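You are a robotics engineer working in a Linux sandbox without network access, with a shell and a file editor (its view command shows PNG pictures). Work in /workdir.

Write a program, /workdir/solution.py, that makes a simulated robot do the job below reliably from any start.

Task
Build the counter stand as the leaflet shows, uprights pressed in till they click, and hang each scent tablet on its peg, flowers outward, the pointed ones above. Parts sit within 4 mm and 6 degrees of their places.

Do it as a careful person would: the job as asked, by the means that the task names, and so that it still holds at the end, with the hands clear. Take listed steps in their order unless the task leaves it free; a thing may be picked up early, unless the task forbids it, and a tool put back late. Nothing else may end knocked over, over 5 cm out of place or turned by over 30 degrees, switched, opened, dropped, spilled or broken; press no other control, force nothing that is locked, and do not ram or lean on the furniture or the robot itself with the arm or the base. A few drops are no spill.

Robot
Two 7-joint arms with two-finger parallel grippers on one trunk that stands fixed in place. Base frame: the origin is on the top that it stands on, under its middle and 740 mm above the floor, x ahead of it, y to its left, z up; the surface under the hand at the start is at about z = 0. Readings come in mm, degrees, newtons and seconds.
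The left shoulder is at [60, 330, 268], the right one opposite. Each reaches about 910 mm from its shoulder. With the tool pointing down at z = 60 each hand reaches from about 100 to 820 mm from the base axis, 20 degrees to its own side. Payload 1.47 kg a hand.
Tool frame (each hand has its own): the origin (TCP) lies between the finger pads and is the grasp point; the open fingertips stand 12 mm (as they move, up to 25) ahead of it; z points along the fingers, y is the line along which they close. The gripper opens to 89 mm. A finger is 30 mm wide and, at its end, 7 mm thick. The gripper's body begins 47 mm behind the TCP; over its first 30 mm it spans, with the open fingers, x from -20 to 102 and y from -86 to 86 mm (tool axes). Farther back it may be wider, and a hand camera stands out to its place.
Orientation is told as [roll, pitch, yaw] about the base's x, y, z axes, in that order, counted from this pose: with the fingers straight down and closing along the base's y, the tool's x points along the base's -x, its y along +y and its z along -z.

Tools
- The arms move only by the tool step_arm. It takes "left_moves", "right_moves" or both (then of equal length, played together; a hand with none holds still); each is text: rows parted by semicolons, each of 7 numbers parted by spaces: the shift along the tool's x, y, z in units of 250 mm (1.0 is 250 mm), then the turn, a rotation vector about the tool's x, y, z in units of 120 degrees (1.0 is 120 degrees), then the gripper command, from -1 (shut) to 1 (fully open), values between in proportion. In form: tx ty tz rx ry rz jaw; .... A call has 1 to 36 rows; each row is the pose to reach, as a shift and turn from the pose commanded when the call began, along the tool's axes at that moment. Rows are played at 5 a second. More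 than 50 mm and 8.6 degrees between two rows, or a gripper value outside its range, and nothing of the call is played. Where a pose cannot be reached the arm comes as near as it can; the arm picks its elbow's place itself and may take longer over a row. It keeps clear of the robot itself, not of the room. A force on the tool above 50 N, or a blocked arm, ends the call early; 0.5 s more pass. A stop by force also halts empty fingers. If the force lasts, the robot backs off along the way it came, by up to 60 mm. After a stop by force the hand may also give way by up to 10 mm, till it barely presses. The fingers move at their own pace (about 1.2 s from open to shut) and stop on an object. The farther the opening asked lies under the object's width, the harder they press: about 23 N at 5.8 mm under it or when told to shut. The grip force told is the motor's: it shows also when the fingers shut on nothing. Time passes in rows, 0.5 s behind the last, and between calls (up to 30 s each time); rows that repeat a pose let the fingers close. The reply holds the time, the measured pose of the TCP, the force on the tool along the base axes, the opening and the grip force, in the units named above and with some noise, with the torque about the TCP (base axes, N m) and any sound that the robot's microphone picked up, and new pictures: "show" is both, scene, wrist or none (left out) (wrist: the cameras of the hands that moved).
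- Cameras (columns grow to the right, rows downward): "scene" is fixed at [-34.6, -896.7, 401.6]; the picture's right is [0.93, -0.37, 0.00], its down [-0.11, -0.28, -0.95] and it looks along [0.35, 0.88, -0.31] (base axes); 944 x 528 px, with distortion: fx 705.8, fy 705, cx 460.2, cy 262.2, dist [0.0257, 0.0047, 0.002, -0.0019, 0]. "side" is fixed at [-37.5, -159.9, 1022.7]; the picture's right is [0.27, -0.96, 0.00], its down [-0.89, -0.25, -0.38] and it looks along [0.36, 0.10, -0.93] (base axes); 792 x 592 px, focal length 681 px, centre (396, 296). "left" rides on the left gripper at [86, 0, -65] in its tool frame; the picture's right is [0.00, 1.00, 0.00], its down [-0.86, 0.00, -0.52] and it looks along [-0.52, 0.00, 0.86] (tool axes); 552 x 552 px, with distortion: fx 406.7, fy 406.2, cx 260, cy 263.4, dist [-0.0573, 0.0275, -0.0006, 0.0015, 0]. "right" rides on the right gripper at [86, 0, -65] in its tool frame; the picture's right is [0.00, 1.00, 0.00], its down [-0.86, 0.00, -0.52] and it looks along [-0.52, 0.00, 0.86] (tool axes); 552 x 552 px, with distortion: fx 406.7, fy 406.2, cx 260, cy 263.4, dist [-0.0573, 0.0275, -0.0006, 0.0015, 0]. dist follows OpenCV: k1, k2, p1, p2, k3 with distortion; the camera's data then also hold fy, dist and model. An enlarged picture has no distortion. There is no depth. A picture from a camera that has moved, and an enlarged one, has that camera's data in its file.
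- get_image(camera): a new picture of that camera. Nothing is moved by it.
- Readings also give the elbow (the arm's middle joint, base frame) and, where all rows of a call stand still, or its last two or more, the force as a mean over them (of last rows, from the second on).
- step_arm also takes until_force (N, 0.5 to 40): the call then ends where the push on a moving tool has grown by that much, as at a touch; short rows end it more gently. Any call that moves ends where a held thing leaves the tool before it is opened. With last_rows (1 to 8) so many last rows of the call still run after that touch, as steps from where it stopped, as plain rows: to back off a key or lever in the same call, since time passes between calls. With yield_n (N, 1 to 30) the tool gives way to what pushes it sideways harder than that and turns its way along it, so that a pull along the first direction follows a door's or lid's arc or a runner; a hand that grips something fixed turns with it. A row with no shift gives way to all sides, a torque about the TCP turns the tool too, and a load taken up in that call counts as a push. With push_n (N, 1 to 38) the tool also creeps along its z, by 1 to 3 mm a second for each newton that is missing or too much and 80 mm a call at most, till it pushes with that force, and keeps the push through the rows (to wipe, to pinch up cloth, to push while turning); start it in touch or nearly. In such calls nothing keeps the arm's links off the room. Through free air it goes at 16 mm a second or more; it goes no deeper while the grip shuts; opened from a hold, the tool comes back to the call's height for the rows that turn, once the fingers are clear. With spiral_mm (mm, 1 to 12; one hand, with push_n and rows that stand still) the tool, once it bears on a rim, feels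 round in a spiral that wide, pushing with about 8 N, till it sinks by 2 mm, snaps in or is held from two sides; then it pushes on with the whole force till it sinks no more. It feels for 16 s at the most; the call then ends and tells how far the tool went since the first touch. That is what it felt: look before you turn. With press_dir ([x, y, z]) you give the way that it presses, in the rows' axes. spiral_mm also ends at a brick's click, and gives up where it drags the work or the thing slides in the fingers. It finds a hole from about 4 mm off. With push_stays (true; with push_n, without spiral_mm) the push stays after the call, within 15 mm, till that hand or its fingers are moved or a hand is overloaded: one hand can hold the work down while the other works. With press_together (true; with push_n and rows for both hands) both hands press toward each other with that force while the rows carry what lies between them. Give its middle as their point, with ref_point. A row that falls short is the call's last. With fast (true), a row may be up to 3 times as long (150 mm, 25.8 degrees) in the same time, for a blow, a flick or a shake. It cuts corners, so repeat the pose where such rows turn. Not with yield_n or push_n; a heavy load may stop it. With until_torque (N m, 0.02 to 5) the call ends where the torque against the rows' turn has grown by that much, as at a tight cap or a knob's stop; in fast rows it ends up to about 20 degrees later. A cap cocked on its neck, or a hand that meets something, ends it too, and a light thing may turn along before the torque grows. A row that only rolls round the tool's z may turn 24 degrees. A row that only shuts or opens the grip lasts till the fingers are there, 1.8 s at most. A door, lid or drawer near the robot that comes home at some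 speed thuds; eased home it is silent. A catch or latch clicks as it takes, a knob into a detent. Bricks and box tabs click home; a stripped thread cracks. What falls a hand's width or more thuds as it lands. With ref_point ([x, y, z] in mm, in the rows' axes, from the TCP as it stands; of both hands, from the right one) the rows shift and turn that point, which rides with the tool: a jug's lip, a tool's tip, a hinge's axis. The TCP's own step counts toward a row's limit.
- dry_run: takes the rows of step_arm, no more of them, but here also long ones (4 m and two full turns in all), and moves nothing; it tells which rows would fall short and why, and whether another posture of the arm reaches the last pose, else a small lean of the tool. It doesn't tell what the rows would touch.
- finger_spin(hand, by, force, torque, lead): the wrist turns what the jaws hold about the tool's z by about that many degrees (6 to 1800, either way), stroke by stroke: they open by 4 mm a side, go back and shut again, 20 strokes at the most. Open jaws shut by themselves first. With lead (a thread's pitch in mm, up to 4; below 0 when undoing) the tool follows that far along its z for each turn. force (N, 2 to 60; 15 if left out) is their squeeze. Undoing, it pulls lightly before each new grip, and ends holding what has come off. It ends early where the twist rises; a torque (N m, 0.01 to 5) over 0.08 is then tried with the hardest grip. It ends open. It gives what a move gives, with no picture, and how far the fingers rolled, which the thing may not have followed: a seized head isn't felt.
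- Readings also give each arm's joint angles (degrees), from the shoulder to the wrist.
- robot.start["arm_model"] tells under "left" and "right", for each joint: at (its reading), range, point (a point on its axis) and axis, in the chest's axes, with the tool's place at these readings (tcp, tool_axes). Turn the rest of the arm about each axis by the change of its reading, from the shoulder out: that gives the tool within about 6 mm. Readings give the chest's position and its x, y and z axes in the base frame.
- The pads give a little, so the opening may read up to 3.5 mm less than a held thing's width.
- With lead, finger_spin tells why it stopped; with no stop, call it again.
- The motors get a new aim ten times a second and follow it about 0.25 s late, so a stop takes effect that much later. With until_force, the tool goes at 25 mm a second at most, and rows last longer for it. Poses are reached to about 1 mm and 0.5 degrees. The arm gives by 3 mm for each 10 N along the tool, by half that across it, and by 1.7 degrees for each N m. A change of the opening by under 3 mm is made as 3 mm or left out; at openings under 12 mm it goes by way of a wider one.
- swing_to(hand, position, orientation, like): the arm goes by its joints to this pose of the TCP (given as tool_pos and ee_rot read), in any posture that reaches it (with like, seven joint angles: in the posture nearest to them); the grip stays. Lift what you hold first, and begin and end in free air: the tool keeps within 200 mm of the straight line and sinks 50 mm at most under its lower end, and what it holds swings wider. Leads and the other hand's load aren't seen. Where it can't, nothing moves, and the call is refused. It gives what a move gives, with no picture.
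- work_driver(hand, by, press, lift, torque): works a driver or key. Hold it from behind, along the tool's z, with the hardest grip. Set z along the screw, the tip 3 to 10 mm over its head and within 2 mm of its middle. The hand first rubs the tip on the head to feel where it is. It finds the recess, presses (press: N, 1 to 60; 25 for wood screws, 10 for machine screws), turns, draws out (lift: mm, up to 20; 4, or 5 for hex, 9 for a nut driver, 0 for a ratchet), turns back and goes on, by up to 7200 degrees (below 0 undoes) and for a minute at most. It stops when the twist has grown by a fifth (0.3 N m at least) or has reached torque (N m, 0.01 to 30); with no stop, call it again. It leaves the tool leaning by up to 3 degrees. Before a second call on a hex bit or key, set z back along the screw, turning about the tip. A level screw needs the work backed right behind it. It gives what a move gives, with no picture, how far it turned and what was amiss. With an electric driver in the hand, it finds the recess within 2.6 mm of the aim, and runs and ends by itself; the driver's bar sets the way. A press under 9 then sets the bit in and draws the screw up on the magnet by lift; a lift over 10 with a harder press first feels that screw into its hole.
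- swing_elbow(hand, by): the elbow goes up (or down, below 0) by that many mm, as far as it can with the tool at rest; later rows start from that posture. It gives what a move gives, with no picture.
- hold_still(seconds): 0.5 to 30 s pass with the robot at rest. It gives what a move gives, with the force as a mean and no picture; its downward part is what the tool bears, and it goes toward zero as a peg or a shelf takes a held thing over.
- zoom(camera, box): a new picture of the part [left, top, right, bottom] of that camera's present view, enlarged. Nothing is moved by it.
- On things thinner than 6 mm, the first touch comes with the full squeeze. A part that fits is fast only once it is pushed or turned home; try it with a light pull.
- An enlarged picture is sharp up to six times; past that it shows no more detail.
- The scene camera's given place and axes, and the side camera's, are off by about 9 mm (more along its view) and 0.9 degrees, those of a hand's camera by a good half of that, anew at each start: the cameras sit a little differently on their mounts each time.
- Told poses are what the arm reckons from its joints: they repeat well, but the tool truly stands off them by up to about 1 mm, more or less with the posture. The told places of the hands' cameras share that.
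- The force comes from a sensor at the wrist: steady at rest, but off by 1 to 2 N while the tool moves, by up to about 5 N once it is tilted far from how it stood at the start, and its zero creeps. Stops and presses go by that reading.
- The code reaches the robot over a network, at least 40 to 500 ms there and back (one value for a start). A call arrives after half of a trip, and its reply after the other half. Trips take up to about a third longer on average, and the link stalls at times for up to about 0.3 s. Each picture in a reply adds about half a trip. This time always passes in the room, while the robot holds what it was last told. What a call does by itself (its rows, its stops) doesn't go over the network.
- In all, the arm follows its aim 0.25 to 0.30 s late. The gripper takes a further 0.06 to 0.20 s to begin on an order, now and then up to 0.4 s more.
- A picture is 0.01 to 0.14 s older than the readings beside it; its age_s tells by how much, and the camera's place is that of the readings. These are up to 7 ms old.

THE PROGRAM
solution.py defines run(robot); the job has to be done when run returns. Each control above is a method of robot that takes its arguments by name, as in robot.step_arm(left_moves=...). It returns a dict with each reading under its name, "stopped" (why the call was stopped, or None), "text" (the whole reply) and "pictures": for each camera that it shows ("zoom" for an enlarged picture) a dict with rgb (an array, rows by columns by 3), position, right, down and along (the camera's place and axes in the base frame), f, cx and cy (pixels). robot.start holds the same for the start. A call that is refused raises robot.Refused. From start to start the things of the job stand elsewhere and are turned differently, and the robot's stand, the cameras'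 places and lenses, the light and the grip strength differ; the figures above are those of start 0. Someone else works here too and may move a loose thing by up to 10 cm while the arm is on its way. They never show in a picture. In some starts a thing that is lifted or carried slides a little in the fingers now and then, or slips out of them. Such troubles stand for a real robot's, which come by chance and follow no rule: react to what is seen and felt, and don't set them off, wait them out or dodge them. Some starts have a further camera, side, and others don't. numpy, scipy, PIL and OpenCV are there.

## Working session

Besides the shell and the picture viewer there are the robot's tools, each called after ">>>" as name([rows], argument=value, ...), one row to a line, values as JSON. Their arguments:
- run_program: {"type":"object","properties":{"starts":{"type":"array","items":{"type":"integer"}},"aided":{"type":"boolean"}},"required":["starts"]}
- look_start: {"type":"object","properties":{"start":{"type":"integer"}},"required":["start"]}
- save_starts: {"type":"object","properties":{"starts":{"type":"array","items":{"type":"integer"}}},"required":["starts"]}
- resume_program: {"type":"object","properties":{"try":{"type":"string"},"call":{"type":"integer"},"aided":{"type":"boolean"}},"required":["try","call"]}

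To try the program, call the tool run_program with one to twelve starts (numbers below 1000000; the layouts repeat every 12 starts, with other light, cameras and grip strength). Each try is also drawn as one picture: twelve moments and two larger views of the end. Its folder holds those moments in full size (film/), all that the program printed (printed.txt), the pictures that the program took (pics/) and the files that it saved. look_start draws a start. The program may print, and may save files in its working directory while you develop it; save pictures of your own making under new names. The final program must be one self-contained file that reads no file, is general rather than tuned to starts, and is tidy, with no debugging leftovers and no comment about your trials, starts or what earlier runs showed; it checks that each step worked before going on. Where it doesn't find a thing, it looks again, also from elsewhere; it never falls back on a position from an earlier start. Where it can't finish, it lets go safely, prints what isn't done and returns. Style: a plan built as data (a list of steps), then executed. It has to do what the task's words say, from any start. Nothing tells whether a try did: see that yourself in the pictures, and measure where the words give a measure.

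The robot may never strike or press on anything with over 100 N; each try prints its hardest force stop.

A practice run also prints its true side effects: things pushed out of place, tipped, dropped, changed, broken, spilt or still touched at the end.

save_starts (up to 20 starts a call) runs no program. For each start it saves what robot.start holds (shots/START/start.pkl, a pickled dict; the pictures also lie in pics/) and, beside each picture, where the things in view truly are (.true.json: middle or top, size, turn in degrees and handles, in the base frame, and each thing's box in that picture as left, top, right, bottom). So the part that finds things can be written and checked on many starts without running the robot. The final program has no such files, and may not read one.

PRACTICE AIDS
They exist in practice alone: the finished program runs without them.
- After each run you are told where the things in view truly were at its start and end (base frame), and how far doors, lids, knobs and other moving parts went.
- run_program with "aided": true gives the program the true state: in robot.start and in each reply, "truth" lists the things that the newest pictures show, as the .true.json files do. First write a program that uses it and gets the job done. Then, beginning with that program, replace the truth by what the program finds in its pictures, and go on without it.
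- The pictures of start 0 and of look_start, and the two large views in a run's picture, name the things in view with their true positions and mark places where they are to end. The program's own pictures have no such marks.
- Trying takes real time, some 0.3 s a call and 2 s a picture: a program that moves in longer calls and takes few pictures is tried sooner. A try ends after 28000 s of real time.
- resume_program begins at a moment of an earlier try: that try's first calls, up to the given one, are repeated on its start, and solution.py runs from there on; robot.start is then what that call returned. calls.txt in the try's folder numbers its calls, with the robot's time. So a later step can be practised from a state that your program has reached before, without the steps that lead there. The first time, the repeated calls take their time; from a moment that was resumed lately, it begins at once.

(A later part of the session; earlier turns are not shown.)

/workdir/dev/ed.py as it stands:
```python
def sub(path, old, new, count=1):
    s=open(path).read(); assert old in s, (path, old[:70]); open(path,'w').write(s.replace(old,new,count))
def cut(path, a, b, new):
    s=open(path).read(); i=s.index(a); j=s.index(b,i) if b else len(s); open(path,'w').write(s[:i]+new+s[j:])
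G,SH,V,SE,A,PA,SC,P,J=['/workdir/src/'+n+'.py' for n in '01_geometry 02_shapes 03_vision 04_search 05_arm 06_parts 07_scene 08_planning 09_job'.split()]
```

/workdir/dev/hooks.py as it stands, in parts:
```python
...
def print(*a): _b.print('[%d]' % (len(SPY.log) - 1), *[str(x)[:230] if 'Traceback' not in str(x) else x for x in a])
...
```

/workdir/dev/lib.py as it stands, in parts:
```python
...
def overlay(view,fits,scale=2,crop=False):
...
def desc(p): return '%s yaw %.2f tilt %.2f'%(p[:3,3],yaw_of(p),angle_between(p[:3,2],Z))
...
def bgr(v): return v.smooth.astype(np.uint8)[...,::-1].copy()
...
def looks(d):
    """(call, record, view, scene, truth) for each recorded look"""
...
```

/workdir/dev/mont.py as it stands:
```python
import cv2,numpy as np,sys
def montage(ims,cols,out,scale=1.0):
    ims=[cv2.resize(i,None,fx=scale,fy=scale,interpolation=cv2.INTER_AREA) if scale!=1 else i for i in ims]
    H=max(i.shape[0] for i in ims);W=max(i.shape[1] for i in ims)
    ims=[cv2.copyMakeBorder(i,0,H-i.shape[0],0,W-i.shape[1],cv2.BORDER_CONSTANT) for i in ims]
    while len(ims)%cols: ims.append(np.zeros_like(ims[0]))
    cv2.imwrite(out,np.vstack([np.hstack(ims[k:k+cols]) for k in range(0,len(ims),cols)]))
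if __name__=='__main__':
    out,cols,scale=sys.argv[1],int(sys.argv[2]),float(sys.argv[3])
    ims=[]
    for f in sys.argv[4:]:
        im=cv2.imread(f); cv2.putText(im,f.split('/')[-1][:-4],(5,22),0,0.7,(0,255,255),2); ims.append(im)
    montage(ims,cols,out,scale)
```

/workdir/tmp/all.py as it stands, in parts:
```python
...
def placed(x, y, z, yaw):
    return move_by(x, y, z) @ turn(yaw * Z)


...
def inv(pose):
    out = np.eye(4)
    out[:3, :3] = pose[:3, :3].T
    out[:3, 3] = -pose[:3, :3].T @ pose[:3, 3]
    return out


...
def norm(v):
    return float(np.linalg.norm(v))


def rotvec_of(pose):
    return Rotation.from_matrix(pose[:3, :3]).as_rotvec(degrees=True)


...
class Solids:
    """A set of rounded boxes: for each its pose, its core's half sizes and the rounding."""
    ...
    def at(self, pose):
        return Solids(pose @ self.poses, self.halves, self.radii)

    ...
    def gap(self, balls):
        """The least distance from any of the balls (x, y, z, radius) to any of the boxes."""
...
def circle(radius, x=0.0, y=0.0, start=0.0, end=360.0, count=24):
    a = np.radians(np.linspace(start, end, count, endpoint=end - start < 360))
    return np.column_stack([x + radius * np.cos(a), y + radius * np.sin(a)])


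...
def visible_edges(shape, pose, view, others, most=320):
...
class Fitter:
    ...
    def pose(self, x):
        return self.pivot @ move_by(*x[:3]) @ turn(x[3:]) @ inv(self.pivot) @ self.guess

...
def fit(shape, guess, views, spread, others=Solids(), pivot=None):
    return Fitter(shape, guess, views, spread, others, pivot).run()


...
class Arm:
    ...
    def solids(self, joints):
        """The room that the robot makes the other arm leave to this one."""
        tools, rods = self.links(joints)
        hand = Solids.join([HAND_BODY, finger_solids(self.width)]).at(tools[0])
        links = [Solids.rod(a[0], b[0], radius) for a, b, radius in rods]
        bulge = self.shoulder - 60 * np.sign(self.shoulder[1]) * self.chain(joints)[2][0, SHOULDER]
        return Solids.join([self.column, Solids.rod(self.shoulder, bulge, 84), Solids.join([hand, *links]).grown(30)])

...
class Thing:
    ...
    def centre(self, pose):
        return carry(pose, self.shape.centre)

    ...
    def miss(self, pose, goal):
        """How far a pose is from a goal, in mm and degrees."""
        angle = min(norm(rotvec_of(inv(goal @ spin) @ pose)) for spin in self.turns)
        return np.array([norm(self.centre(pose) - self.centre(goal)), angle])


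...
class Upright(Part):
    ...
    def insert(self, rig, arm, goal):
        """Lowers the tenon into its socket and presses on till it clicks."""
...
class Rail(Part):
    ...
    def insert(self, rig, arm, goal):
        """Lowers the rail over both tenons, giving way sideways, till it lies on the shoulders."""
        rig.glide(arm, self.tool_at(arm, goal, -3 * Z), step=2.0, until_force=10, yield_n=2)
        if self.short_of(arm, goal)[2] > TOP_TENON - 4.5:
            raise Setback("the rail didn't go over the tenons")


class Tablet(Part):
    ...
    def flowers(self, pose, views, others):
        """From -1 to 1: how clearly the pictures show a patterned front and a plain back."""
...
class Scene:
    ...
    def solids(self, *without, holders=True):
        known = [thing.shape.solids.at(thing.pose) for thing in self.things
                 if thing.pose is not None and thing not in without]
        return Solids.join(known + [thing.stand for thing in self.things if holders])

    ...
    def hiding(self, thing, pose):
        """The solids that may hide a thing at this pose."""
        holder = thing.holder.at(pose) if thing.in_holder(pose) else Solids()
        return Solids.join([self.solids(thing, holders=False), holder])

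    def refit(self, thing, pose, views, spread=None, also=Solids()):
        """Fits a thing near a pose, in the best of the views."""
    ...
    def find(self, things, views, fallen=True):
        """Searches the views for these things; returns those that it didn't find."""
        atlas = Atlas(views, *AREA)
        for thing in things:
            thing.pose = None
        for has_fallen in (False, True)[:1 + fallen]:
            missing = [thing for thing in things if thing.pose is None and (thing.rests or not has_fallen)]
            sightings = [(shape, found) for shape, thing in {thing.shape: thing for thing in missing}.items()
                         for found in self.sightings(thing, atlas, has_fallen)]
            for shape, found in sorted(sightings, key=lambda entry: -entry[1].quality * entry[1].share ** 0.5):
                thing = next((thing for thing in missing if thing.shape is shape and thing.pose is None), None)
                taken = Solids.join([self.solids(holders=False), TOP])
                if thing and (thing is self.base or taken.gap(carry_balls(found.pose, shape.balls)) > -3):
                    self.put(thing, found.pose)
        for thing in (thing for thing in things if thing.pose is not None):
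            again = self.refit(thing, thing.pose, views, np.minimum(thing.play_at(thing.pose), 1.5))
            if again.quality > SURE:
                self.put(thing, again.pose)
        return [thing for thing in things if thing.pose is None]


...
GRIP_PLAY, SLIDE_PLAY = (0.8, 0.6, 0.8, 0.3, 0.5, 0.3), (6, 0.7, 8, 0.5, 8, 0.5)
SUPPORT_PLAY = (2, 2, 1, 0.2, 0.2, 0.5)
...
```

```bash
cd /workdir; cat runs/016_start108/printed.txt | cut -c1-200; echo ======; cat runs/016_start114/printed.txt | cut -c1-200; ls runs/016_start108
```

```text
[29]    swing off [-59.7   2.2  34.6  95.1   0.5  84.2 122.3] [ 22.1  -0.5 -22.9   0.1   1.1  -0.   -0.9]
[58] find the parts: not found: leaflet
[86]    swing off [-60.    2.   34.8  95.2   0.6  84.2 122.2] [ 20.8  -0.3 -21.3  -0.    0.9   0.   -1. ]
[115] find the parts: not found: leaflet
[142]    swing off [-57.7   2.4  32.6  94.9   0.1  84.2 112.5] [ 23.4  -0.3 -24.   -0.1   1.1  -0.   -0.6]
[172] find the parts: not found: leaflet
[198]    swing off [-58.7   2.2  33.7  95.    0.3  84.3 122.5] [ 19.5  -0.4 -20.1   0.2   0.9  -0.2  -0.9]
[287] mount the left short upright: the base isn't where it was
[364] mount the slotted rail: the base isn't where it was
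[377] mount the slotted rail: the base isn't where it was
[390] mount the slotted rail: the base isn't where it was
[403] mount the slotted rail: the base isn't where it was
[423] mount the slotted rail: no clear way was found for the arm
[447] mount the slotted rail: the slotted rail is 3.6 mm and 0.5 degrees off
[549] mount the blue arched tablet: no grasp was found that leads to its place
[549] mount the blue arched tablet: no grasp was found that leads to its place
[549] mount the blue arched tablet: no grasp was found that leads to its place
[549] mount the blue arched tablet: no grasp was found that leads to its place
[549] mount the blue arched tablet: no grasp was found that leads to its place
[549] mount the blue arched tablet: no grasp was found that leads to its place
[549] mount the blue arched tablet: no grasp was found that leads to its place
[549] mount the blue arched tablet: no grasp was found that leads to its place
[549] mount the blue arched tablet: no grasp was found that leads to its place
[549] mount the blue arched tablet: no grasp was found that leads to its place
[549] mount the blue arched tablet: no grasp was found that leads to its place
[549] mount the blue arched tablet: no grasp was found that leads to its place
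[592]    swing off [ -6.1  -2.7  26.1  89.1 -16.6  73.6 -14.2] [ 18.5   0.2 -17.9  -0.1  -0.9   0.3   0.5]
[599] mount the purple pointed tablet: it stands otherwise than was planned for
[603] mount the purple pointed tablet: it stands otherwise than was planned for
[608] mount the purple pointed tablet: it stands otherwise than was planned for
[612] mount the purple pointed tablet: it stands otherwise than was planned for
[624] mount the purple pointed tablet: it sits otherwise than was planned for
[647] mount the purple pointed tablet: it sits otherwise than was planned for
[670] mount the purple pointed tablet: it sits otherwise than was planned for
[693] mount the purple pointed tablet: it can't be made out in the fingers
[700] mount the purple pointed tablet: it can't be made out in the fingers
[707] mount the purple pointed tablet: it can't be made out in the fingers
[714] mount the purple pointed tablet: it can't be made out in the fingers
[737] mount the purple pointed tablet: it sits otherwise than was planned for
[777] mount the green pointed tablet: it sits otherwise than was planned for
[800] mount the green pointed tablet: it sits otherwise than was planned for
[823] mount the green pointed tablet: it sits otherwise than was planned for
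[846] mount the green pointed tablet: it can't be made out in the fingers
[869] mount the green pointed tablet: it can't be made out in the fingers
[876] mount the green pointed tablet: it can't be made out in the fingers
[880] mount the green pointed tablet: the slotted rail isn't where it was
[893] mount the green pointed tablet: it can't be made out in the fingers
[916] mount the green pointed tablet: the base isn't where it was
[961]    swing off [-61.8  -1.1  38.4  72.6 -10.2  68.4  79.3] [-17.9  -0.3  17.5  -0.2   0.8   0.   -0.5]
[991]    swing off [ 62.6   2.3   0.  104.6 -10.7  68.8  68.6] [-20.3   0.   20.7   0.1  -0.8   0.2   0.6]
[995] mount the pink pointed tablet: it sits otherwise than was planned for
[1031] mount the yellow pointed tablet: it stands otherwise than was planned for
[1033] mount the yellow pointed tablet: no clear way was found for the arm
[1043] mount the yellow pointed tablet: it stands otherwise than was planned for
[1063] mount the yellow pointed tablet: it can't be made out in the fingers
[1088] mount the yellow pointed tablet: the base isn't where it was
[1169] look the stand over: it stands otherwise than was planned for
[1203] look the stand over: it sits otherwise than was planned for
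[1228] look the stand over: it sits otherwise than was planned for
[1241] look the stand over: it stands otherwise than was planned for
[1256] look the stand over: it sits otherwise than was planned for
[1299] The stand is built and the tablets are hung.
[1299] robot time 3033.3 cpu 478
======
[4]    swing off [-104.7    2.6   40.8   89.8   -5.4   88.5   30.8] [ 20.2  -0.5 -21.    0.    1.1  -0.1  -0.8]
[55] find the parts: not found: leaflet
[109] find the parts: not found: leaflet
[165] find the parts: not found: leaflet
[219] find the parts: not found: leaflet
[275] find the parts: not found: leaflet
[336]    swing off [-156.7  -82.9    5.1  123.1    8.3  141.5   10.3] [ 56.1   6.    2.7   3.    3.9 -10.5  58.8]
[337] find the parts: not found: leaflet
[394] find the parts: not found: leaflet
[449] find the parts: not found: leaflet
[509] find the parts: not found: leaflet
[570] find the parts: not found: leaflet
[630] find the parts: not found: leaflet
[812] mount the slotted rail: the base isn't where it was
[825] mount the slotted rail: the base isn't where it was
[838] mount the slotted rail: the base isn't where it was
[868] mount the pink arched tablet: a swing was stopped: stopped (right hand): the held thing left the tool; the commanded pose is now the measured one
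[869] the pink arched tablet has slipped from the fingers
[876] mount the pink arched tablet: no grasp was found that leads to its place
[876] mount the pink arched tablet: no grasp was found that leads to its place
[876] mount the pink arched tablet: no grasp was found that leads to its place
[876] mount the pink arched tablet: no grasp was found that leads to its place
[876] mount the pink arched tablet: no grasp was found that leads to its place
[876] mount the pink arched tablet: no grasp was found that leads to its place
[876] mount the pink arched tablet: no grasp was found that leads to its place
[876] mount the pink arched tablet: no grasp was found that leads to its place
[876] mount the pink arched tablet: no grasp was found that leads to its place
[876] mount the pink arched tablet: no grasp was found that leads to its place
[876] mount the pink arched tablet: no grasp was found that leads to its place
[894] mount the yellow arched tablet: it couldn't be set down
[900] mount the yellow arched tablet: it couldn't be set down
[906] mount the yellow arched tablet: it couldn't be set down
[912] mount the yellow arched tablet: it couldn't be set down
[918] mount the yellow arched tablet: it couldn't be set down
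[929] mount the yellow arched tablet: it couldn't be set down
[935] mount the yellow arched tablet: it couldn't be set down
[942] mount the yellow arched tablet: it couldn't be set down
[948] mount the yellow arched tablet: the hand met something on its way
[954] mount the yellow arched tablet: the hand met something on its way
[959] mount the yellow arched tablet: the hand met something on its way
[966] mount the yellow arched tablet: the hand met something on its way
[974] mount the blue arched tablet: the hand met something on its way
[979] mount the blue arched tablet: the hand met something on its way
[982]    swing off [  11.   -47.7   -0.   162.9   29.2   87.3 -131.4] [ 61.    5.3 -33.3 -12.9 -29.5   9.4  -9.8]
[982] mount the blue arched tablet: a swing was stopped: stopped (right hand): the held thing left the tool; the commanded pose is now the measured one
[983] the yellow arched tablet has slipped from the fingers
[1007] mount the green arched tablet: it stands otherwise than was planned for
[1026]    swing off [-105.8    1.5   49.3   99.5   -1.6   84.4   60. ] [ 15.   -0.4 -15.3  -0.    0.4  -0.   -0.2]
[1094]    swing off [-105.1    3.6   49.7   96.6   -2.1   87.4   60.7] [ 17.   -0.6 -17.9  -0.3   1.2   0.3  -0.9]
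[1131] mount the green pointed tablet: it stands otherwise than was planned for
[1147] mount the green pointed tablet: it sits otherwise than was planned for
[1160]    swing off [-105.2    2.8   49.5   96.8   -1.2   85.9   60.4] [ 15.3  -0.6 -16.   -0.1   0.8   0.1  -0.7]
[1163]    swing off [-31.8   0.9  31.7  46.7 -14.8  88.    9.2] [-15.8   0.3  16.6  -0.   -0.7   0.1   0.4]
[1216] mount the pink pointed tablet: it can't be made out in the fingers
[1223] mount the pink pointed tablet: it can't be made out in the fingers
[1230] mount the pink pointed tablet: it can't be made out in the fingers
[1271] mount the yellow pointed tablet: it stands otherwise than was planned for
[1283] mount the yellow pointed tablet: it sits otherwise than was planned for
[1306] mount the yellow pointed tablet: it can't be made out in the fingers
[1313] mount the yellow pointed tablet: it can't be made out in the fingers
[1320] mount the yellow pointed tablet: it can't be made out in the fingers
[1327] mount the yellow pointed tablet: it can't be made out in the fingers
[1350] mount the yellow pointed tablet: it can't be made out in the fingers
[1357] mount the yellow pointed tablet: it can't be made out in the fingers
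[1389] mount the yellow pointed tablet: it can't be made out in the fingers
[1414] mount the yellow pointed tablet: it sits otherwise than was planned for
[1427] mount the yellow pointed tablet: no clear way was found for the arm
[1463] mount the header sign: it can't be made out in the fingers
[1470] mount the header sign: it can't be made out in the fingers
[1483] look the stand over: no grasp was found that leads to its place
[1483] look the stand over: no grasp was found that leads to its place
[1483] look the stand over: no grasp was found that leads to its place
[1483] look the stand over: no grasp was found that leads to its place
[1483] look the stand over: no grasp was found that leads to its place
[1483] look the stand over: no grasp was found that leads to its place
[1483] look the stand over: no grasp was found that leads to its place
[1483] look the stand over: no grasp was found that leads to its place
[1483] look the stand over: no grasp was found that leads to its place
[1483] look the stand over: no grasp was found that leads to its place
[1483] look the stand over: no grasp was found that leads to its place
[1483] look the stand over: no grasp was found that leads to its place
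[1488] Not done: look the stand over. Not in place: pink arched tablet, yellow arched tablet.
[1488] robot time 3791.7 cpu 1037
calls.txt
film
film.png
log.pkl
pics
printed.txt
solution.py
```

```bash
cd /workdir; export OMP_NUM_THREADS=1; (timeout 3000 python3 dev/replay.py 016_start108 > tmp/rep108.txt 2>&1 &) ; (timeout 3000 python3 dev/replay.py 016_start114 > tmp/rep114.txt 2>&1 &); cat dev/calls.py; ls -la --time-style=full-iso runs/016_start*/printed.txt runs/016_start108/solution.py
```

```text
from lib import *
def show(L,a,b):
    for i in range(a,min(b+1,len(L))):
        n,kw,r=L[i]
        h=kw.get('hand') or ('left' if 'left_moves' in kw else 'right')
        opt={k:v for k,v in kw.items() if k not in('hand','left_moves','right_moves','position','orientation','like','press_dir')}
        s='%d %s %s %s'%(i,n[:5],h[0],opt or '')
        if n=='swing_to': s+=' to %s %s like %s'%tuple(np.round(kw[k]).astype(int) for k in('position','orientation','like'))
        else: rows=kw[h+'_moves'].split(';'); s+=' %d rows to %s'%(len(rows),(np.array(rows[-1].split(),float)*(250,250,250,120,120,120,1)).round(1))
        if isinstance(r,str): print(s,'REFUSED',r[:150]); continue
        s+=' -> %s %s w%.1f F%s'%(np.array(r[h+'_tool_pos']),np.round(r[h+'_ee_rot']).astype(int),r[h+'_grip_width'],np.round(r[h+'_contact_force']).astype(int))
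        if n=='swing_to': s+=' q%s'%np.round(r[h+'_joint angles']).astype(int)
        print(s,r.get('heard') or '',(r['stopped'] or '')[:90])
if __name__=='__main__':
    L=pickle.load(open(glob.glob(f'/workdir/runs/{sys.argv[1]}*/log.pkl')[0],'rb'))
    for a in sys.argv[2:]: show(L,*map(int,a.split('-')))
-rw-r--r-- 1 agent agent   4735 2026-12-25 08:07:32.605276561 +0000 runs/016_start108/printed.txt
-rw-r--r-- 1 agent agent 101123 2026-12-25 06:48:21.024836578 +0000 runs/016_start108/solution.py
-rw-r--r-- 1 agent agent    874 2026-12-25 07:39:27.800347545 +0000 runs/016_start109/printed.txt
-rw-r--r-- 1 agent agent    867 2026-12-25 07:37:45.611701334 +0000 runs/016_start110/printed.txt
-rw-r--r-- 1 agent agent    867 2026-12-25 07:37:10.373182620 +0000 runs/016_start113/printed.txt
-rw-r--r-- 1 agent agent   6049 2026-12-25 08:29:28.175490789 +0000 runs/016_start114/printed.txt
-rw-r--r-- 1 agent agent    867 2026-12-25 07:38:32.657587403 +0000 runs/016_start119/printed.txt
```

```bash
cd /workdir; export OMP_NUM_THREADS=1; python3 dev/calls.py 016_start108 586-650 | cut -c1-230
```

```text
586 step_ l {'until_force': 3.5} 14 rows to [-26.5  -0.    5.1   0.    0.    0.   -1. ] -> [ 317.6 -165.2  101.2] [  0 -12   2] w41.7 F[-1  1 -2]  
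587 step_ l {'until_force': 2} 3 rows to [ 0.4 -0.   2.3  0.   0.   0.  -1. ] -> [ 317.8 -165.6   99.3] [  0 -12   2] w41.7 F[-1  0 -1]  
588 step_ l  2 rows to [0.  0.  0.  0.  0.  0.  0.1] -> [ 317.8 -165.5   99.3] [  0 -12   2] w47.6 F[-1  0 -1]  
589 step_ l  12 rows to [ -21.2   -0.1 -160.6   -0.     0.    -0.     0.1] -> [ 306.6 -166.6  261.4] [  0 -12   2] w47.6 F[-1  1 -2]  
590 step_ l {'show': 'wrist'} 1 rows to [0.  0.  0.  0.  0.  0.  0.1] -> [ 306.6 -166.6  260.9] [  0 -12   2] w47.6 F[-1  1 -2]  
591 step_ r  2 rows to [0.  0.  0.  0.  0.  0.  0.2] -> [ -35.3 -859.8  400.7] [ -7 -16  -6] w53.2 F[0 0 0]  
592 swing l  to [579 203 464] [-23  14 141] like [ -6  -3  26  89 -17  74 -14] -> [579.1 203.  464.1] [-23  14 141] w47.6 F[-1  0 -1] q[ 12  -2   8  89 -18  74 -14]  
593 swing l  to [461 699 403] [   4   10 -104] like [-83   8  46  85  -8  79  38] -> [461.6 698.4 402.9] [   4   10 -104] w47.6 F[-1  0 -1] q[-78   7  40  85  -7  79  37]  
594 swing l  to [-36 860 401] [  7 -16   6] like [-160   18   65   80    0   85   90] -> [-35.2 859.7 400.8] [  7 -16   6] w47.6 F[-1  0 -2] q[-157   15   59   81    4   85   88]  
595 swing r  to [ 249 -614  296] [15 -6 80] like [-85 -16  29 119   1  90  41] -> [ 249.3 -614.   295.3] [15 -6 80] w53.2 F[0 0 0] q[-82 -16  26 119   0  90  42]  
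596 swing r  to [ 186 -375  204] [  0 -24 171] like [-15 -48   0 158  -2  94  -6] -> [ 185.7 -374.9  203.7] [  0 -24 171] w53.2 F[-1  0  0] q[-15 -48   0 158  -3  94  -6]  
597 step_ r {'show': 'wrist'} 1 rows to [0.  0.  0.  0.  0.  0.  0.2] -> [ 186.  -375.2  203.9] [  0 -24 171] w53.2 F[0 0 0]  
598 step_ r  5 rows to [ 41.7   2.9 101.4  -0.    0.3   0.2   0.2] -> [ 182.  -377.8   94.3] [  0 -24 171] w53.2 F[0 0 0]  
599 step_ r {'show': 'wrist'} 1 rows to [0.  0.  0.  0.  0.  0.  0.2] -> [ 182.  -377.8   94.6] [  0 -24 171] w53.2 F[0 0 0]  
600 step_ r  8 rows to [ -40.8   -3.2 -102.    -0.    -0.3   -0.3    0.2] -> [ 186.3 -374.3  204.3] [  0 -24 171] w53.2 F[ 0  0 -1]  
601 step_ r  2 rows to [0.  0.  0.  0.  0.  0.  0.1] -> [ 186.7 -374.8  204.5] [  0 -24 171] w50.4 F[0 0 0]  
602 swing r  to [ 182 -377  202] [  0 -30 171] like [-15 -43   0 156  -3  96  -5] -> [ 182.8 -377.5  201.9] [  0 -30 170] w50.4 F[0 0 0] q[-15 -43  -1 156  -3  96  -5]  
603 step_ r {'show': 'wrist'} 1 rows to [0.  0.  0.  0.  0.  0.  0.1] -> [ 182.9 -377.4  201.9] [  0 -29 170] w50.4 F[0 0 0]  
604 step_ r  2 rows to [0.  0.  0.  0.  0.  0.  0.2] -> [ 182.9 -377.4  201.8] [  0 -29 170] w53.2 F[0 0 0]  
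605 swing r  to [ 186 -378  204] [  0 -22 171] like [ 25 -61 -32 158 -20 100  23] -> [ 186.4 -378.5  203.1] [  0 -22 171] w53.2 F[-1  0  0] q[ 24 -60 -31 158 -20 100  21]  
606 step_ r {'show': 'wrist'} 1 rows to [0.  0.  0.  0.  0.  0.  0.2] -> [ 186.4 -378.6  203.4] [  0 -22 171] w53.2 F[0 0 0]  
607 step_ r  5 rows to [ 41.   -0.5 102.   -0.1  -0.1   0.2   0.2] -> [ 186.2 -378.3   93.4] [  0 -22 171] w53.2 F[0 0 0]  
608 step_ r {'show': 'wrist'} 1 rows to [0.  0.  0.  0.  0.  0.  0.2] -> [ 186.2 -378.4   93.6] [  0 -22 171] w53.2 F[0 0 0]  
609 step_ r  8 rows to [ -41.6    0.2 -101.9    0.1    0.1    0.     0.2] -> [ 185.9 -377.5  203.8] [  0 -22 171] w53.2 F[0 0 0]  
610 step_ r  2 rows to [0.  0.  0.  0.  0.  0.  0.1] -> [ 185.7 -377.7  203.7] [  0 -22 171] w50.4 F[0 0 0]  
611 swing r  to [ 183 -377  202] [  0 -29 170] like [-15 -43   0 156  -3  96  -5] -> [ 183.5 -377.7  202.1] [  0 -30 170] w50.4 F[0 0 0] q[-16 -42   0 156  -3  96  -5]  
612 step_ r {'show': 'wrist'} 1 rows to [0.  0.  0.  0.  0.  0.  0.1] -> [ 183.3 -377.8  202.1] [  0 -29 170] w50.4 F[0 0 0]  
613 step_ r  2 rows to [0.  0.  0.  0.  0.  0.  0.2] -> [ 183.3 -377.8  202. ] [  0 -29 170] w53.2 F[0 0 0]  
614 swing r  to [ 187 -378  204] [  0 -22 171] like [ 12 -56 -23 158 -15  97  13] -> [ 186.8 -379.1  204.4] [  0 -22 171] w53.2 F[0 0 0] q[ 12 -55 -22 158 -14  97  12]  
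615 step_ r {'show': 'wrist'} 1 rows to [0.  0.  0.  0.  0.  0.  0.2] -> [ 187.1 -379.   204.5] [  0 -22 171] w53.2 F[-1  0  0]  
616 step_ r  5 rows to [ 40.9  -1.2 102.7   0.    0.3   0.    0.2] -> [ 186.6 -377.7   93.6] [  0 -22 171] w53.2 F[0 0 0]  
617 step_ r {'show': 'wrist'} 1 rows to [0.  0.  0.  0.  0.  0.  0.2] -> [ 186.5 -377.7   93.4] [  0 -21 171] w53.2 F[0 0 0]  
618 step_ r {'until_force': 8.0} 11 rows to [-1.8  0.2 49.4 -0.1  0.3  0.3  0.2] -> [ 167.6 -375.    47.7] [  0 -21 170] w53.2 F[0 0 0]  
619 step_ r  2 rows to [ 0.  0.  0.  0.  0.  0. -1.] -> [ 167.6 -374.8   47.8] [  0 -21 170] w42.0 F[0 1 0]  
620 step_ r {'until_force': 25} 7 rows to [-12.9   0.1 -32.5   0.    0.    0.   -1. ] -> [ 167.4 -374.9   82.7] [  0 -21 170] w42.0 F[0 1 0]  
621 step_ r  5 rows to [ -40.4    0.5 -102.3    0.     0.     0.    -1. ] -> [ 165.9 -374.   192.6] [  0 -21 170] w42.0 F[-1  0  0]  
622 swing r  to [ 325 -271  255] [  3 -12 -99] like [ 35 -39 -10 146 -18  79 -49] -> [ 325.  -271.6  255. ] [  3 -12 -99] w42.0 F[0 0 0] q[ 34 -39 -10 146 -18  79 -50]  
623 swing r  to [320  19 295] [  0 -22   3] like [  62  -18    0  128  -22   59 -111] -> [319.5  19.9 295.1] [  0 -22   3] w42.0 F[ 0  0 -1] q[  60  -18    1  128  -22   59 -112]  
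624 step_ r {'show': 'wrist'} 1 rows to [ 0.  0.  0.  0.  0.  0. -1.] -> [319.4  19.2 295. ] [  0 -22   3] w42.0 F[ 0  0 -1]  
625 step_ r  6 rows to [ 0.  0.  0.  0.  0.  0. -1.] -> [319.4  19.2 294.9] [  0 -22   3] w42.0 F[ 0  0 -1]  
626 step_ r  1 rows to [ 0.  0.  0.  0.  0.  0. -1.] -> [319.4  19.2 294.9] [  0 -22   3] w42.0 F[ 0  0 -1]  
627 swing r  to [ 218 -187  200] [  0 -20 135] like [ 22 -50   0 161  19  77  62] -> [ 217.4 -186.6  199.4] [  0 -20 135] w42.0 F[0 0 0] q[ 21 -49   1 161  20  77  61]  
628 step_ r  5 rows to [ 37.3   0.2 103.5   0.    0.    0.   -1. ] -> [ 217.1 -186.6   89.1] [  0 -20 135] w42.0 F[0 0 0]  
629 step_ r {'until_force': 8.0} 9 rows to [14.2  0.1 39.5  0.   0.   0.  -1. ] -> [ 217.6 -186.7   47.8] [  0 -20 135] w42.0 F[0 0 0]  
630 step_ r {'until_force': 2.5} 11 rows to [ 3.7  0.  10.3  0.   0.   0.  -1. ] -> [ 217.3 -186.8   43.6] [  0 -20 135] w42.0 F[-1  0  0]  stopped in row 7 (right hand): the force on the tool changed by as much as was asked; the 
631 step_ r  2 rows to [0.  0.  0.  0.  0.  0.  0.1] -> [ 217.3 -186.8   43.6] [  0 -20 135] w47.3 F[-1  0  0]  
632 step_ r  12 rows to [ -37.3   -0.2 -155.4   -0.     0.    -0.     0.1] -> [ 229.6 -199.9  202.6] [  0 -20 135] w47.3 F[0 0 0]  
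633 step_ r {'show': 'wrist'} 1 rows to [0.  0.  0.  0.  0.  0.  0.1] -> [ 229.6 -199.8  202.3] [  0 -20 135] w47.3 F[0 0 0]  
634 step_ r  2 rows to [0.  0.  0.  0.  0.  0.  0.2] -> [ 229.6 -199.8  202.2] [  0 -20 135] w53.2 F[0 0 0]  
635 swing r  to [ 190 -161  201] [  0  22 135] like [ 73 -47   0 159 -19  79 124] -> [ 189.4 -161.1  200.7] [  0  22 135] w53.2 F[0 0 0] q[ 72 -46   1 159 -19  79 124]  
636 step_ r {'show': 'wrist'} 1 rows to [0.  0.  0.  0.  0.  0.  0.2] -> [ 189.6 -161.3  200.7] [  0  22 135] w53.2 F[0 0 0]  
637 step_ r  5 rows to [-43.6  -2.3 101.    0.3  -0.   -0.1   0.2] -> [ 189.3 -158.3   91. ] [  0  22 135] w53.2 F[0 0 0]  
638 step_ r {'show': 'wrist'} 1 rows to [0.  0.  0.  0.  0.  0.  0.2] -> [ 189.3 -158.3   90.9] [  0  22 135] w53.2 F[ 0  0 -1]  
639 step_ r {'until_force': 8.0} 11 rows to [-0.7  1.  49.8 -0.1  0.5  0.3  0.2] -> [ 201.4 -170.1   44.3] [  0  22 134] w53.2 F[ 0  0 -1]  
640 step_ r  2 rows to [ 0.  0.  0.  0.  0.  0. -1.] -> [ 201.4 -170.5   44.3] [  0  22 134] w42.0 F[ 0  0 -1]  
641 step_ r {'until_force': 25} 7 rows to [ 13.    0.  -32.5   0.    0.    0.   -1. ] -> [ 201.2 -170.4   79.7] [  0  22 134] w42.0 F[0 0 0]  
642 step_ r  5 rows to [  41.     0.1 -102.1    0.     0.     0.    -1. ] -> [ 200.  -169.9  190. ] [  0  22 134] w42.0 F[0 0 0]  
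643 swing r  to [320  19 295] [   0   22 -177] like [ 62 -18   0 128 -22  59  69] -> [320.1  19.5 295.4] [   0   22 -177] w42.0 F[ 0  0 -1] q[ 60 -18   2 128 -22  59  69]  
644 step_ r {'show': 'wrist'} 1 rows to [ 0.  0.  0.  0.  0.  0. -1.] -> [319.4  19.1 295.1] [   0   22 -177] w42.0 F[-1  0 -1]  
645 step_ r  5 rows to [-40.4  -0.4  98.3   0.   -3.4  -0.2  -1. ] -> [319.2  19.  188.7] [   0   19 -177] w42.0 F[ 0  0 -1]  
646 step_ r {'until_force': 8.0} 3 rows to [14.2  0.   4.8  0.   0.   0.  -1. ] -> [334.6  20.1 188.8] [   0   19 -177] w42.0 F[-1  0 -1]  
647 step_ r {'show': 'wrist'} 1 rows to [ 0.  0.  0.  0.  0.  0. -1.] -> [334.1  20.1 188.8] [   0   19 -177] w42.0 F[-1  0 -1]  
648 step_ r  6 rows to [ 0.  0.  0.  0.  0.  0. -1.] -> [334.2  20.1 188.8] [   0   19 -177] w42.0 F[ 0  0 -1]  
649 step_ r  10 rows to [  20.9    0.2 -105.1    0.1    3.3    0.1   -1. ] -> [320.6  18.8 295. ] [   0   22 -177] w42.0 F[-1  0 -1]  
650 swing r  to [217 -24 203] [ 0 19 45] like [  60   -8    0  128    5   78 -167] -> [217.2 -24.5 203. ] [ 0 19 45] w42.0 F[ 0  0 -1] q[  62   -8   -2  128    5   78 -167]  
```

```bash
cd /workdir; python3 - <<'E'
import sys; sys.path.insert(0,'dev')
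from ed import *
sub(SC,"if thing and (thing is self.base or taken.gap(","if thing and (not isinstance(thing, Part) or taken.gap(")
E
cat dev/t33.py; cat dev/t20.py; sleep 420; cat tmp/rep108.txt
```

```text
from lib import *
ims=[]
for d,ks in (('011_start105',(113,148)),('011_start106',(174,)),('011_start96',(195,)),('011_start104',(266,))):
    for k,r,v,S,truth in looks(d):
        if k not in ks: continue
        part=S.by[r['part']]; load=part.shape.solids.at(r['tool']@r['grip']) if r['held'] else Solids()
        fs=[S.refit(S.base,S.base.pose,[v],SUPPORT_PLAY,load)]
        if part.support is not S.base: fs.append(S.refit(part.support,part.support.pose,[v],SUPPORT_PLAY,load))
        for f,t in zip(fs,(S.base,part.support)): print(d,k,r['caller'],t.name,'score %.2f tint %.2f share %.2f'%(f.score,f.tint,f.share),t.miss(f.pose,t.pose))
        ims.append(overlay(v,fs,1))
cv2.imwrite('tmp/a.png',np.vstack([np.hstack(ims[:3]),np.hstack(ims[3:]+[ims[0]*0])]))
from lib import *
import lib
def nearest(truth,th,pose):
    c=th.centre(pose); t=min(truth,key=lambda t:norm(np.array(t['centre'])-c))
    p=placed(*t['centre'][:2],t['foot_top_z'][0],t['yaw'])
    return p@move_by(0,13,0) if 'rail' in t['name'] else p
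def err(th,p,q):
    if isinstance(th,Upright): q=placed(*q[:3,3],0)
    r=rotvec_of(p@inv(q))*((1,1,0) if isinstance(th,Upright) else 1)
    return ' '.join('%5.1f'%v for v in [*(p[:3,3]-q[:3,3])])+' |'+' '.join('%4.1f'%v for v in r)
for k,r,v,S,truth in looks(sys.argv[1]):
    if not r['surveyed']: continue
    o='%3d %-22s'%(k,r['part'])
    for noise,bias in((1,1e-3),(1,.5),(2,1)):
        lib.EDGE_NOISE,lib.EDGE_BIAS=noise,bias
        if r['caller']=='sight_part':
            p=S.by[r['part']]
            if p.pose is None: continue
            q=nearest(truth,p,p.pose); f=S.refit(p,q,[v]); o+='  P '+err(p,f.pose,q)+' %.2f'%f.score
        elif r['held']:
            p=S.by[r['held']]; g=min((inv(g.tool@spin) for g in p.grasps for spin in (np.eye(4),)),key=lambda g:norm((g-r['grip'])[:3,2])+norm((g-r['grip'])[:3,3])+(0 if isinstance(p,Upright) else norm((g-r['grip'])[:3,0])))
            f=fit(p.shape,v.tool@g,[v],IN_HAND_PLAY,pivot=v.tool); e=inv(v.tool)@f.pose
            o+='  H '+' '.join('%5.1f'%x for x in (e-g)[:3,3])+' |'+' '.join('%4.1f'%x for x in rotvec_of(e@inv(g)))+' %.2f'%f.score
    if r['held']:
        lib.EDGE_NOISE,lib.EDGE_BIAS=1,.5
        q=nearest(truth,S.base,S.base.pose); f=S.refit(S.base,S.base.pose,[v],SUPPORT_PLAY,p.shape.solids.at(v.tool@r['grip'])); o+='  B '+err(S.base,f.pose,q)+' %.2f %.2f'%(f.score,f.share)
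    if len(o)>30: print(o)
```

```bash
cd /workdir; sleep 120; cat tmp/rep108.txt; ls runs/016_start108
```

```text
016_start108 329 looks, last call 1299
calls.txt
film
film.png
log.pkl
pics
printed.txt
rec.pkl
solution.py
```

```bash
cd /workdir; export OMP_NUM_THREADS=1; cat > dev/t40.py <<'E'
from lib import *
ks=[int(a) for a in sys.argv[2:]]; ims=[]
for k,r,v,S,truth in looks(sys.argv[1]):
    if k not in ks: continue
    part=S.by[r['part']] if r['part'] else None; fs=[]
    if r['held']:
        part=S.by[r['held']]
        still,slid=(fit(part.shape,v.tool@r['grip'],[v],sp,pivot=v.tool) for sp in (GRIP_PLAY,SLIDE_PLAY))
        for n,f in(('still',still),('slid',slid)):
            e=inv(v.tool)@f.pose; print(k,n,'score %.2f tint %.2f share %.2f'%(f.score,f.tint,f.share),(e-r['grip'])[:3,3],rotvec_of(e@inv(r['grip'])))
        fs.append(still)
        load=part.shape.solids.at(r['tool']@r['grip'])
        for t in {S.base,part.support}:
            f=S.refit(t,t.pose,[v],SUPPORT_PLAY,load); fs.append(f); print(k,t.name,'score %.2f tint %.2f share %.2f'%(f.score,f.tint,f.share),(f.pose-t.pose)[:3,3],rotvec_of(f.pose@inv(t.pose)))
    elif part and part.pose is not None:
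        f=S.refit(part,part.pose,[v]); fs.append(f); print(k,part.name,'score %.2f tint %.2f share %.2f'%(f.score,f.tint,f.share),desc(part.pose),'->',desc(f.pose),part.miss(f.pose,part.pose))
        t=min(truth,key=lambda t:norm(np.array(t['centre'])-part.centre(f.pose))); print('    truth',t['name'],t['centre'],t['yaw'],t['foot_top_z'])
    im=overlay(v,fs,1); cv2.putText(im,str(k),(5,20),0,.7,(0,0,255),2); ims.append(im)
while len(ims)%3: ims.append(ims[0]*0)
cv2.imwrite('tmp/a.png',np.vstack([np.hstack(ims[i:i+3]) for i in range(0,len(ims),3)]))
E
python3 dev/t40.py 016_start108 597 599 603 606 608 612
```

```text
597 purple pointed tablet score 0.91 tint 0.95 share 0.81 [ 160.44 -370.75    6.  ] yaw -99.04 tilt 0.12 -> [ 156.42 -373.53    6.1 ] yaw -99.32 tilt 0.18 [4.96 0.38]
    truth pointed scent tablet [159.0, -372.0, 37.0] -99.0 [6.0, 68.0]
599 purple pointed tablet score 0.73 tint 0.97 share 0.81 [ 156.42 -373.53    6.1 ] yaw -99.32 tilt 0.18 -> [ 153.58 -372.18    6.42] yaw -99.38 tilt 0.49 [3.34 0.35]
    truth pointed scent tablet [159.0, -372.0, 37.0] -99.0 [6.0, 68.0]
603 purple pointed tablet score 0.91 tint 0.95 share 0.81 [ 153.58 -372.18    6.42] yaw -99.38 tilt 0.49 -> [ 156.94 -373.5     6.41] yaw 80.82 tilt 0.43 [  3.65 179.8 ]
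    truth pointed scent tablet [159.0, -372.0, 37.0] -99.0 [6.0, 68.0]
606 purple pointed tablet score 0.73 tint 0.96 share 0.82 [ 156.94 -373.5     6.41] yaw 80.82 tilt 0.43 -> [ 157.57 -373.96    6.42] yaw 80.89 tilt 0.33 [0.84 0.16]
    truth pointed scent tablet [159.0, -372.0, 37.0] -99.0 [6.0, 68.0]
608 purple pointed tablet score 0.64 tint 0.96 share 0.83 [ 157.57 -373.96    6.42] yaw 80.89 tilt 0.33 -> [ 154.63 -372.88    6.8 ] yaw -99.55 tilt 0.66 [  3.35 179.55]
    truth pointed scent tablet [159.0, -372.0, 37.0] -99.0 [6.0, 68.0]
612 purple pointed tablet score 0.95 tint 0.96 share 0.81 [ 154.63 -372.88    6.8 ] yaw -99.55 tilt 0.66 -> [ 157.41 -373.78    6.76] yaw 80.74 tilt 0.49 [  3.03 179.7 ]
    truth pointed scent tablet [159.0, -372.0, 37.0] -99.0 [6.0, 68.0]
```

View /workdir/tmp/a.png

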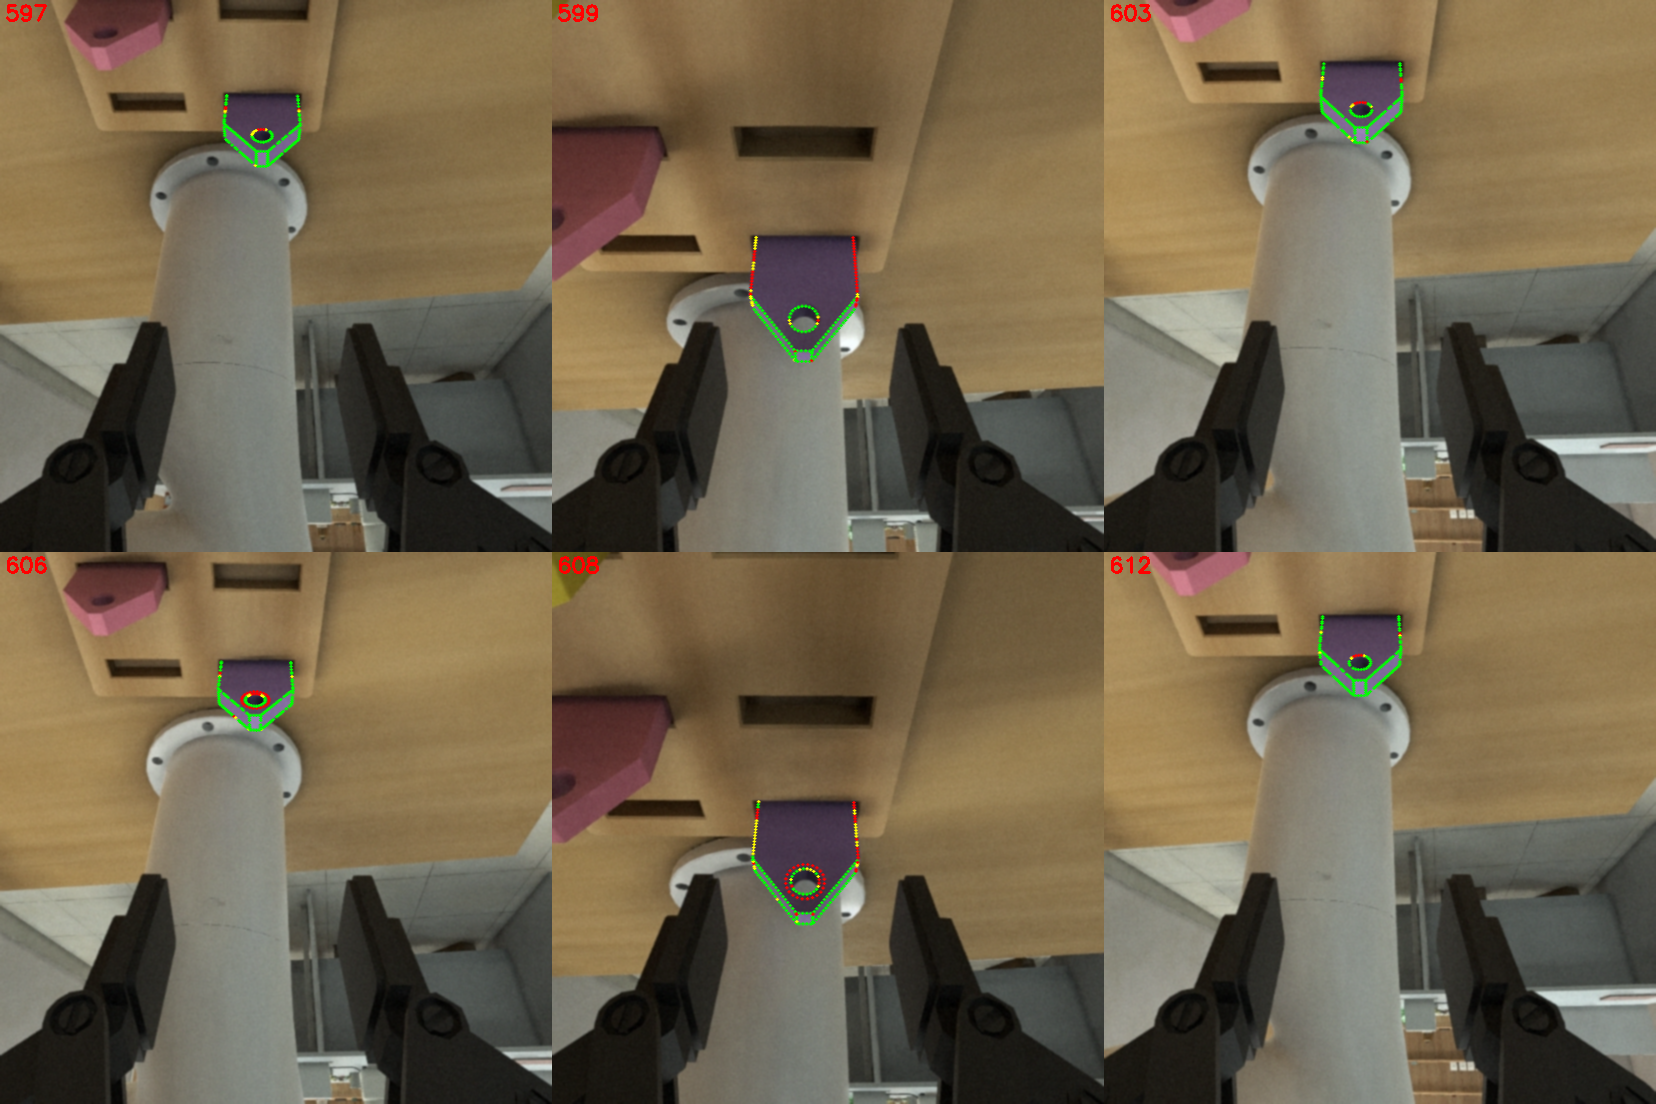

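```bash
cd /workdir; export OMP_NUM_THREADS=1; cat > dev/t41.py <<'E'
from lib import *
def draw(v,shape,pose,others=Solids(),scale=4,col=(0,255,0),im=None,box=None):
    e=visible_edges(shape,pose,v,others,2000)
    if box is None: box=np.maximum(e.pixels.min(0)-15,0).astype(int),(e.pixels.max(0)+15).astype(int)
    lo,hi=box
    if im is None:
        im=bgr(v)[lo[1]:hi[1],lo[0]:hi[0]]; im=cv2.resize(im,None,fx=scale,fy=scale,interpolation=cv2.INTER_CUBIC); im=np.uint8(255*(im/255.)**.6)
    for p in e.pixels: cv2.circle(im,tuple((((p-lo+.5)*scale-.5)*8).astype(int)),8,col,-1,cv2.LINE_AA,3)
    return im,box
if __name__=='__main__':
  ks=[int(a) for a in sys.argv[2:]]; ims=[]
  for k,r,v,S,truth in looks(sys.argv[1]):
    if k not in ks: continue
    part=S.by[r['part']]; f=S.refit(part,part.pose,[v])
    t=min(truth,key=lambda t:norm(np.array(t['centre'])-part.centre(f.pose))); q=placed(*t['centre'][:2],t['foot_top_z'][0],t['yaw'])
    print(k,v.lens.error,'flowers',part.flowers(q,[v],S.hiding(part,q)),part.flowers(f.pose,[v],S.hiding(part,q)),'noise',v.noise)
    im,box=draw(v,part.shape,q,S.hiding(part,q)); ims.append(cv2.resize(im,(550,550*im.shape[0]//im.shape[1])))
  H=max(i.shape[0] for i in ims); ims=[np.pad(i,((0,H-i.shape[0]),(0,0),(0,0))) for i in ims]
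  while len(ims)%3: ims.append(ims[0]*0)
  cv2.imwrite('tmp/a.png',np.vstack([np.hstack(ims[i:i+3]) for i in range(0,len(ims),3)]))
E
python3 dev/t41.py 016_start108 597 599 603 636 638 1031
```

```text
597 [  1.38   3.3  -11.52   0.77   0.2   -0.16] flowers -0.5384783749689729 -0.10725724847677486 noise 0.009469958022236824
599 [  1.38   3.3  -11.52   0.77   0.2   -0.16] flowers -0.6208052439314533 0.6247039584437047 noise 0.009220643900334835
603 [  1.38   3.3  -11.52   0.77   0.2   -0.16] flowers -0.6666666666666666 0.40423906850082963 noise 0.008843090385198593
636 [  1.38   3.3  -11.52   0.77   0.2   -0.16] flowers 0.07159029983314248 0.09953069256275345 noise 0.009809758514165878
638 [  1.38   3.3  -11.52   0.77   0.2   -0.16] flowers 0.1891501478872403 0.5377085130519738 noise 0.009152359329164028
1031 [-5.26 -3.02  5.18 -0.42  0.14  0.53] flowers -0.15177813622921335 0.2611774947553138 noise 0.006297291722148657
```

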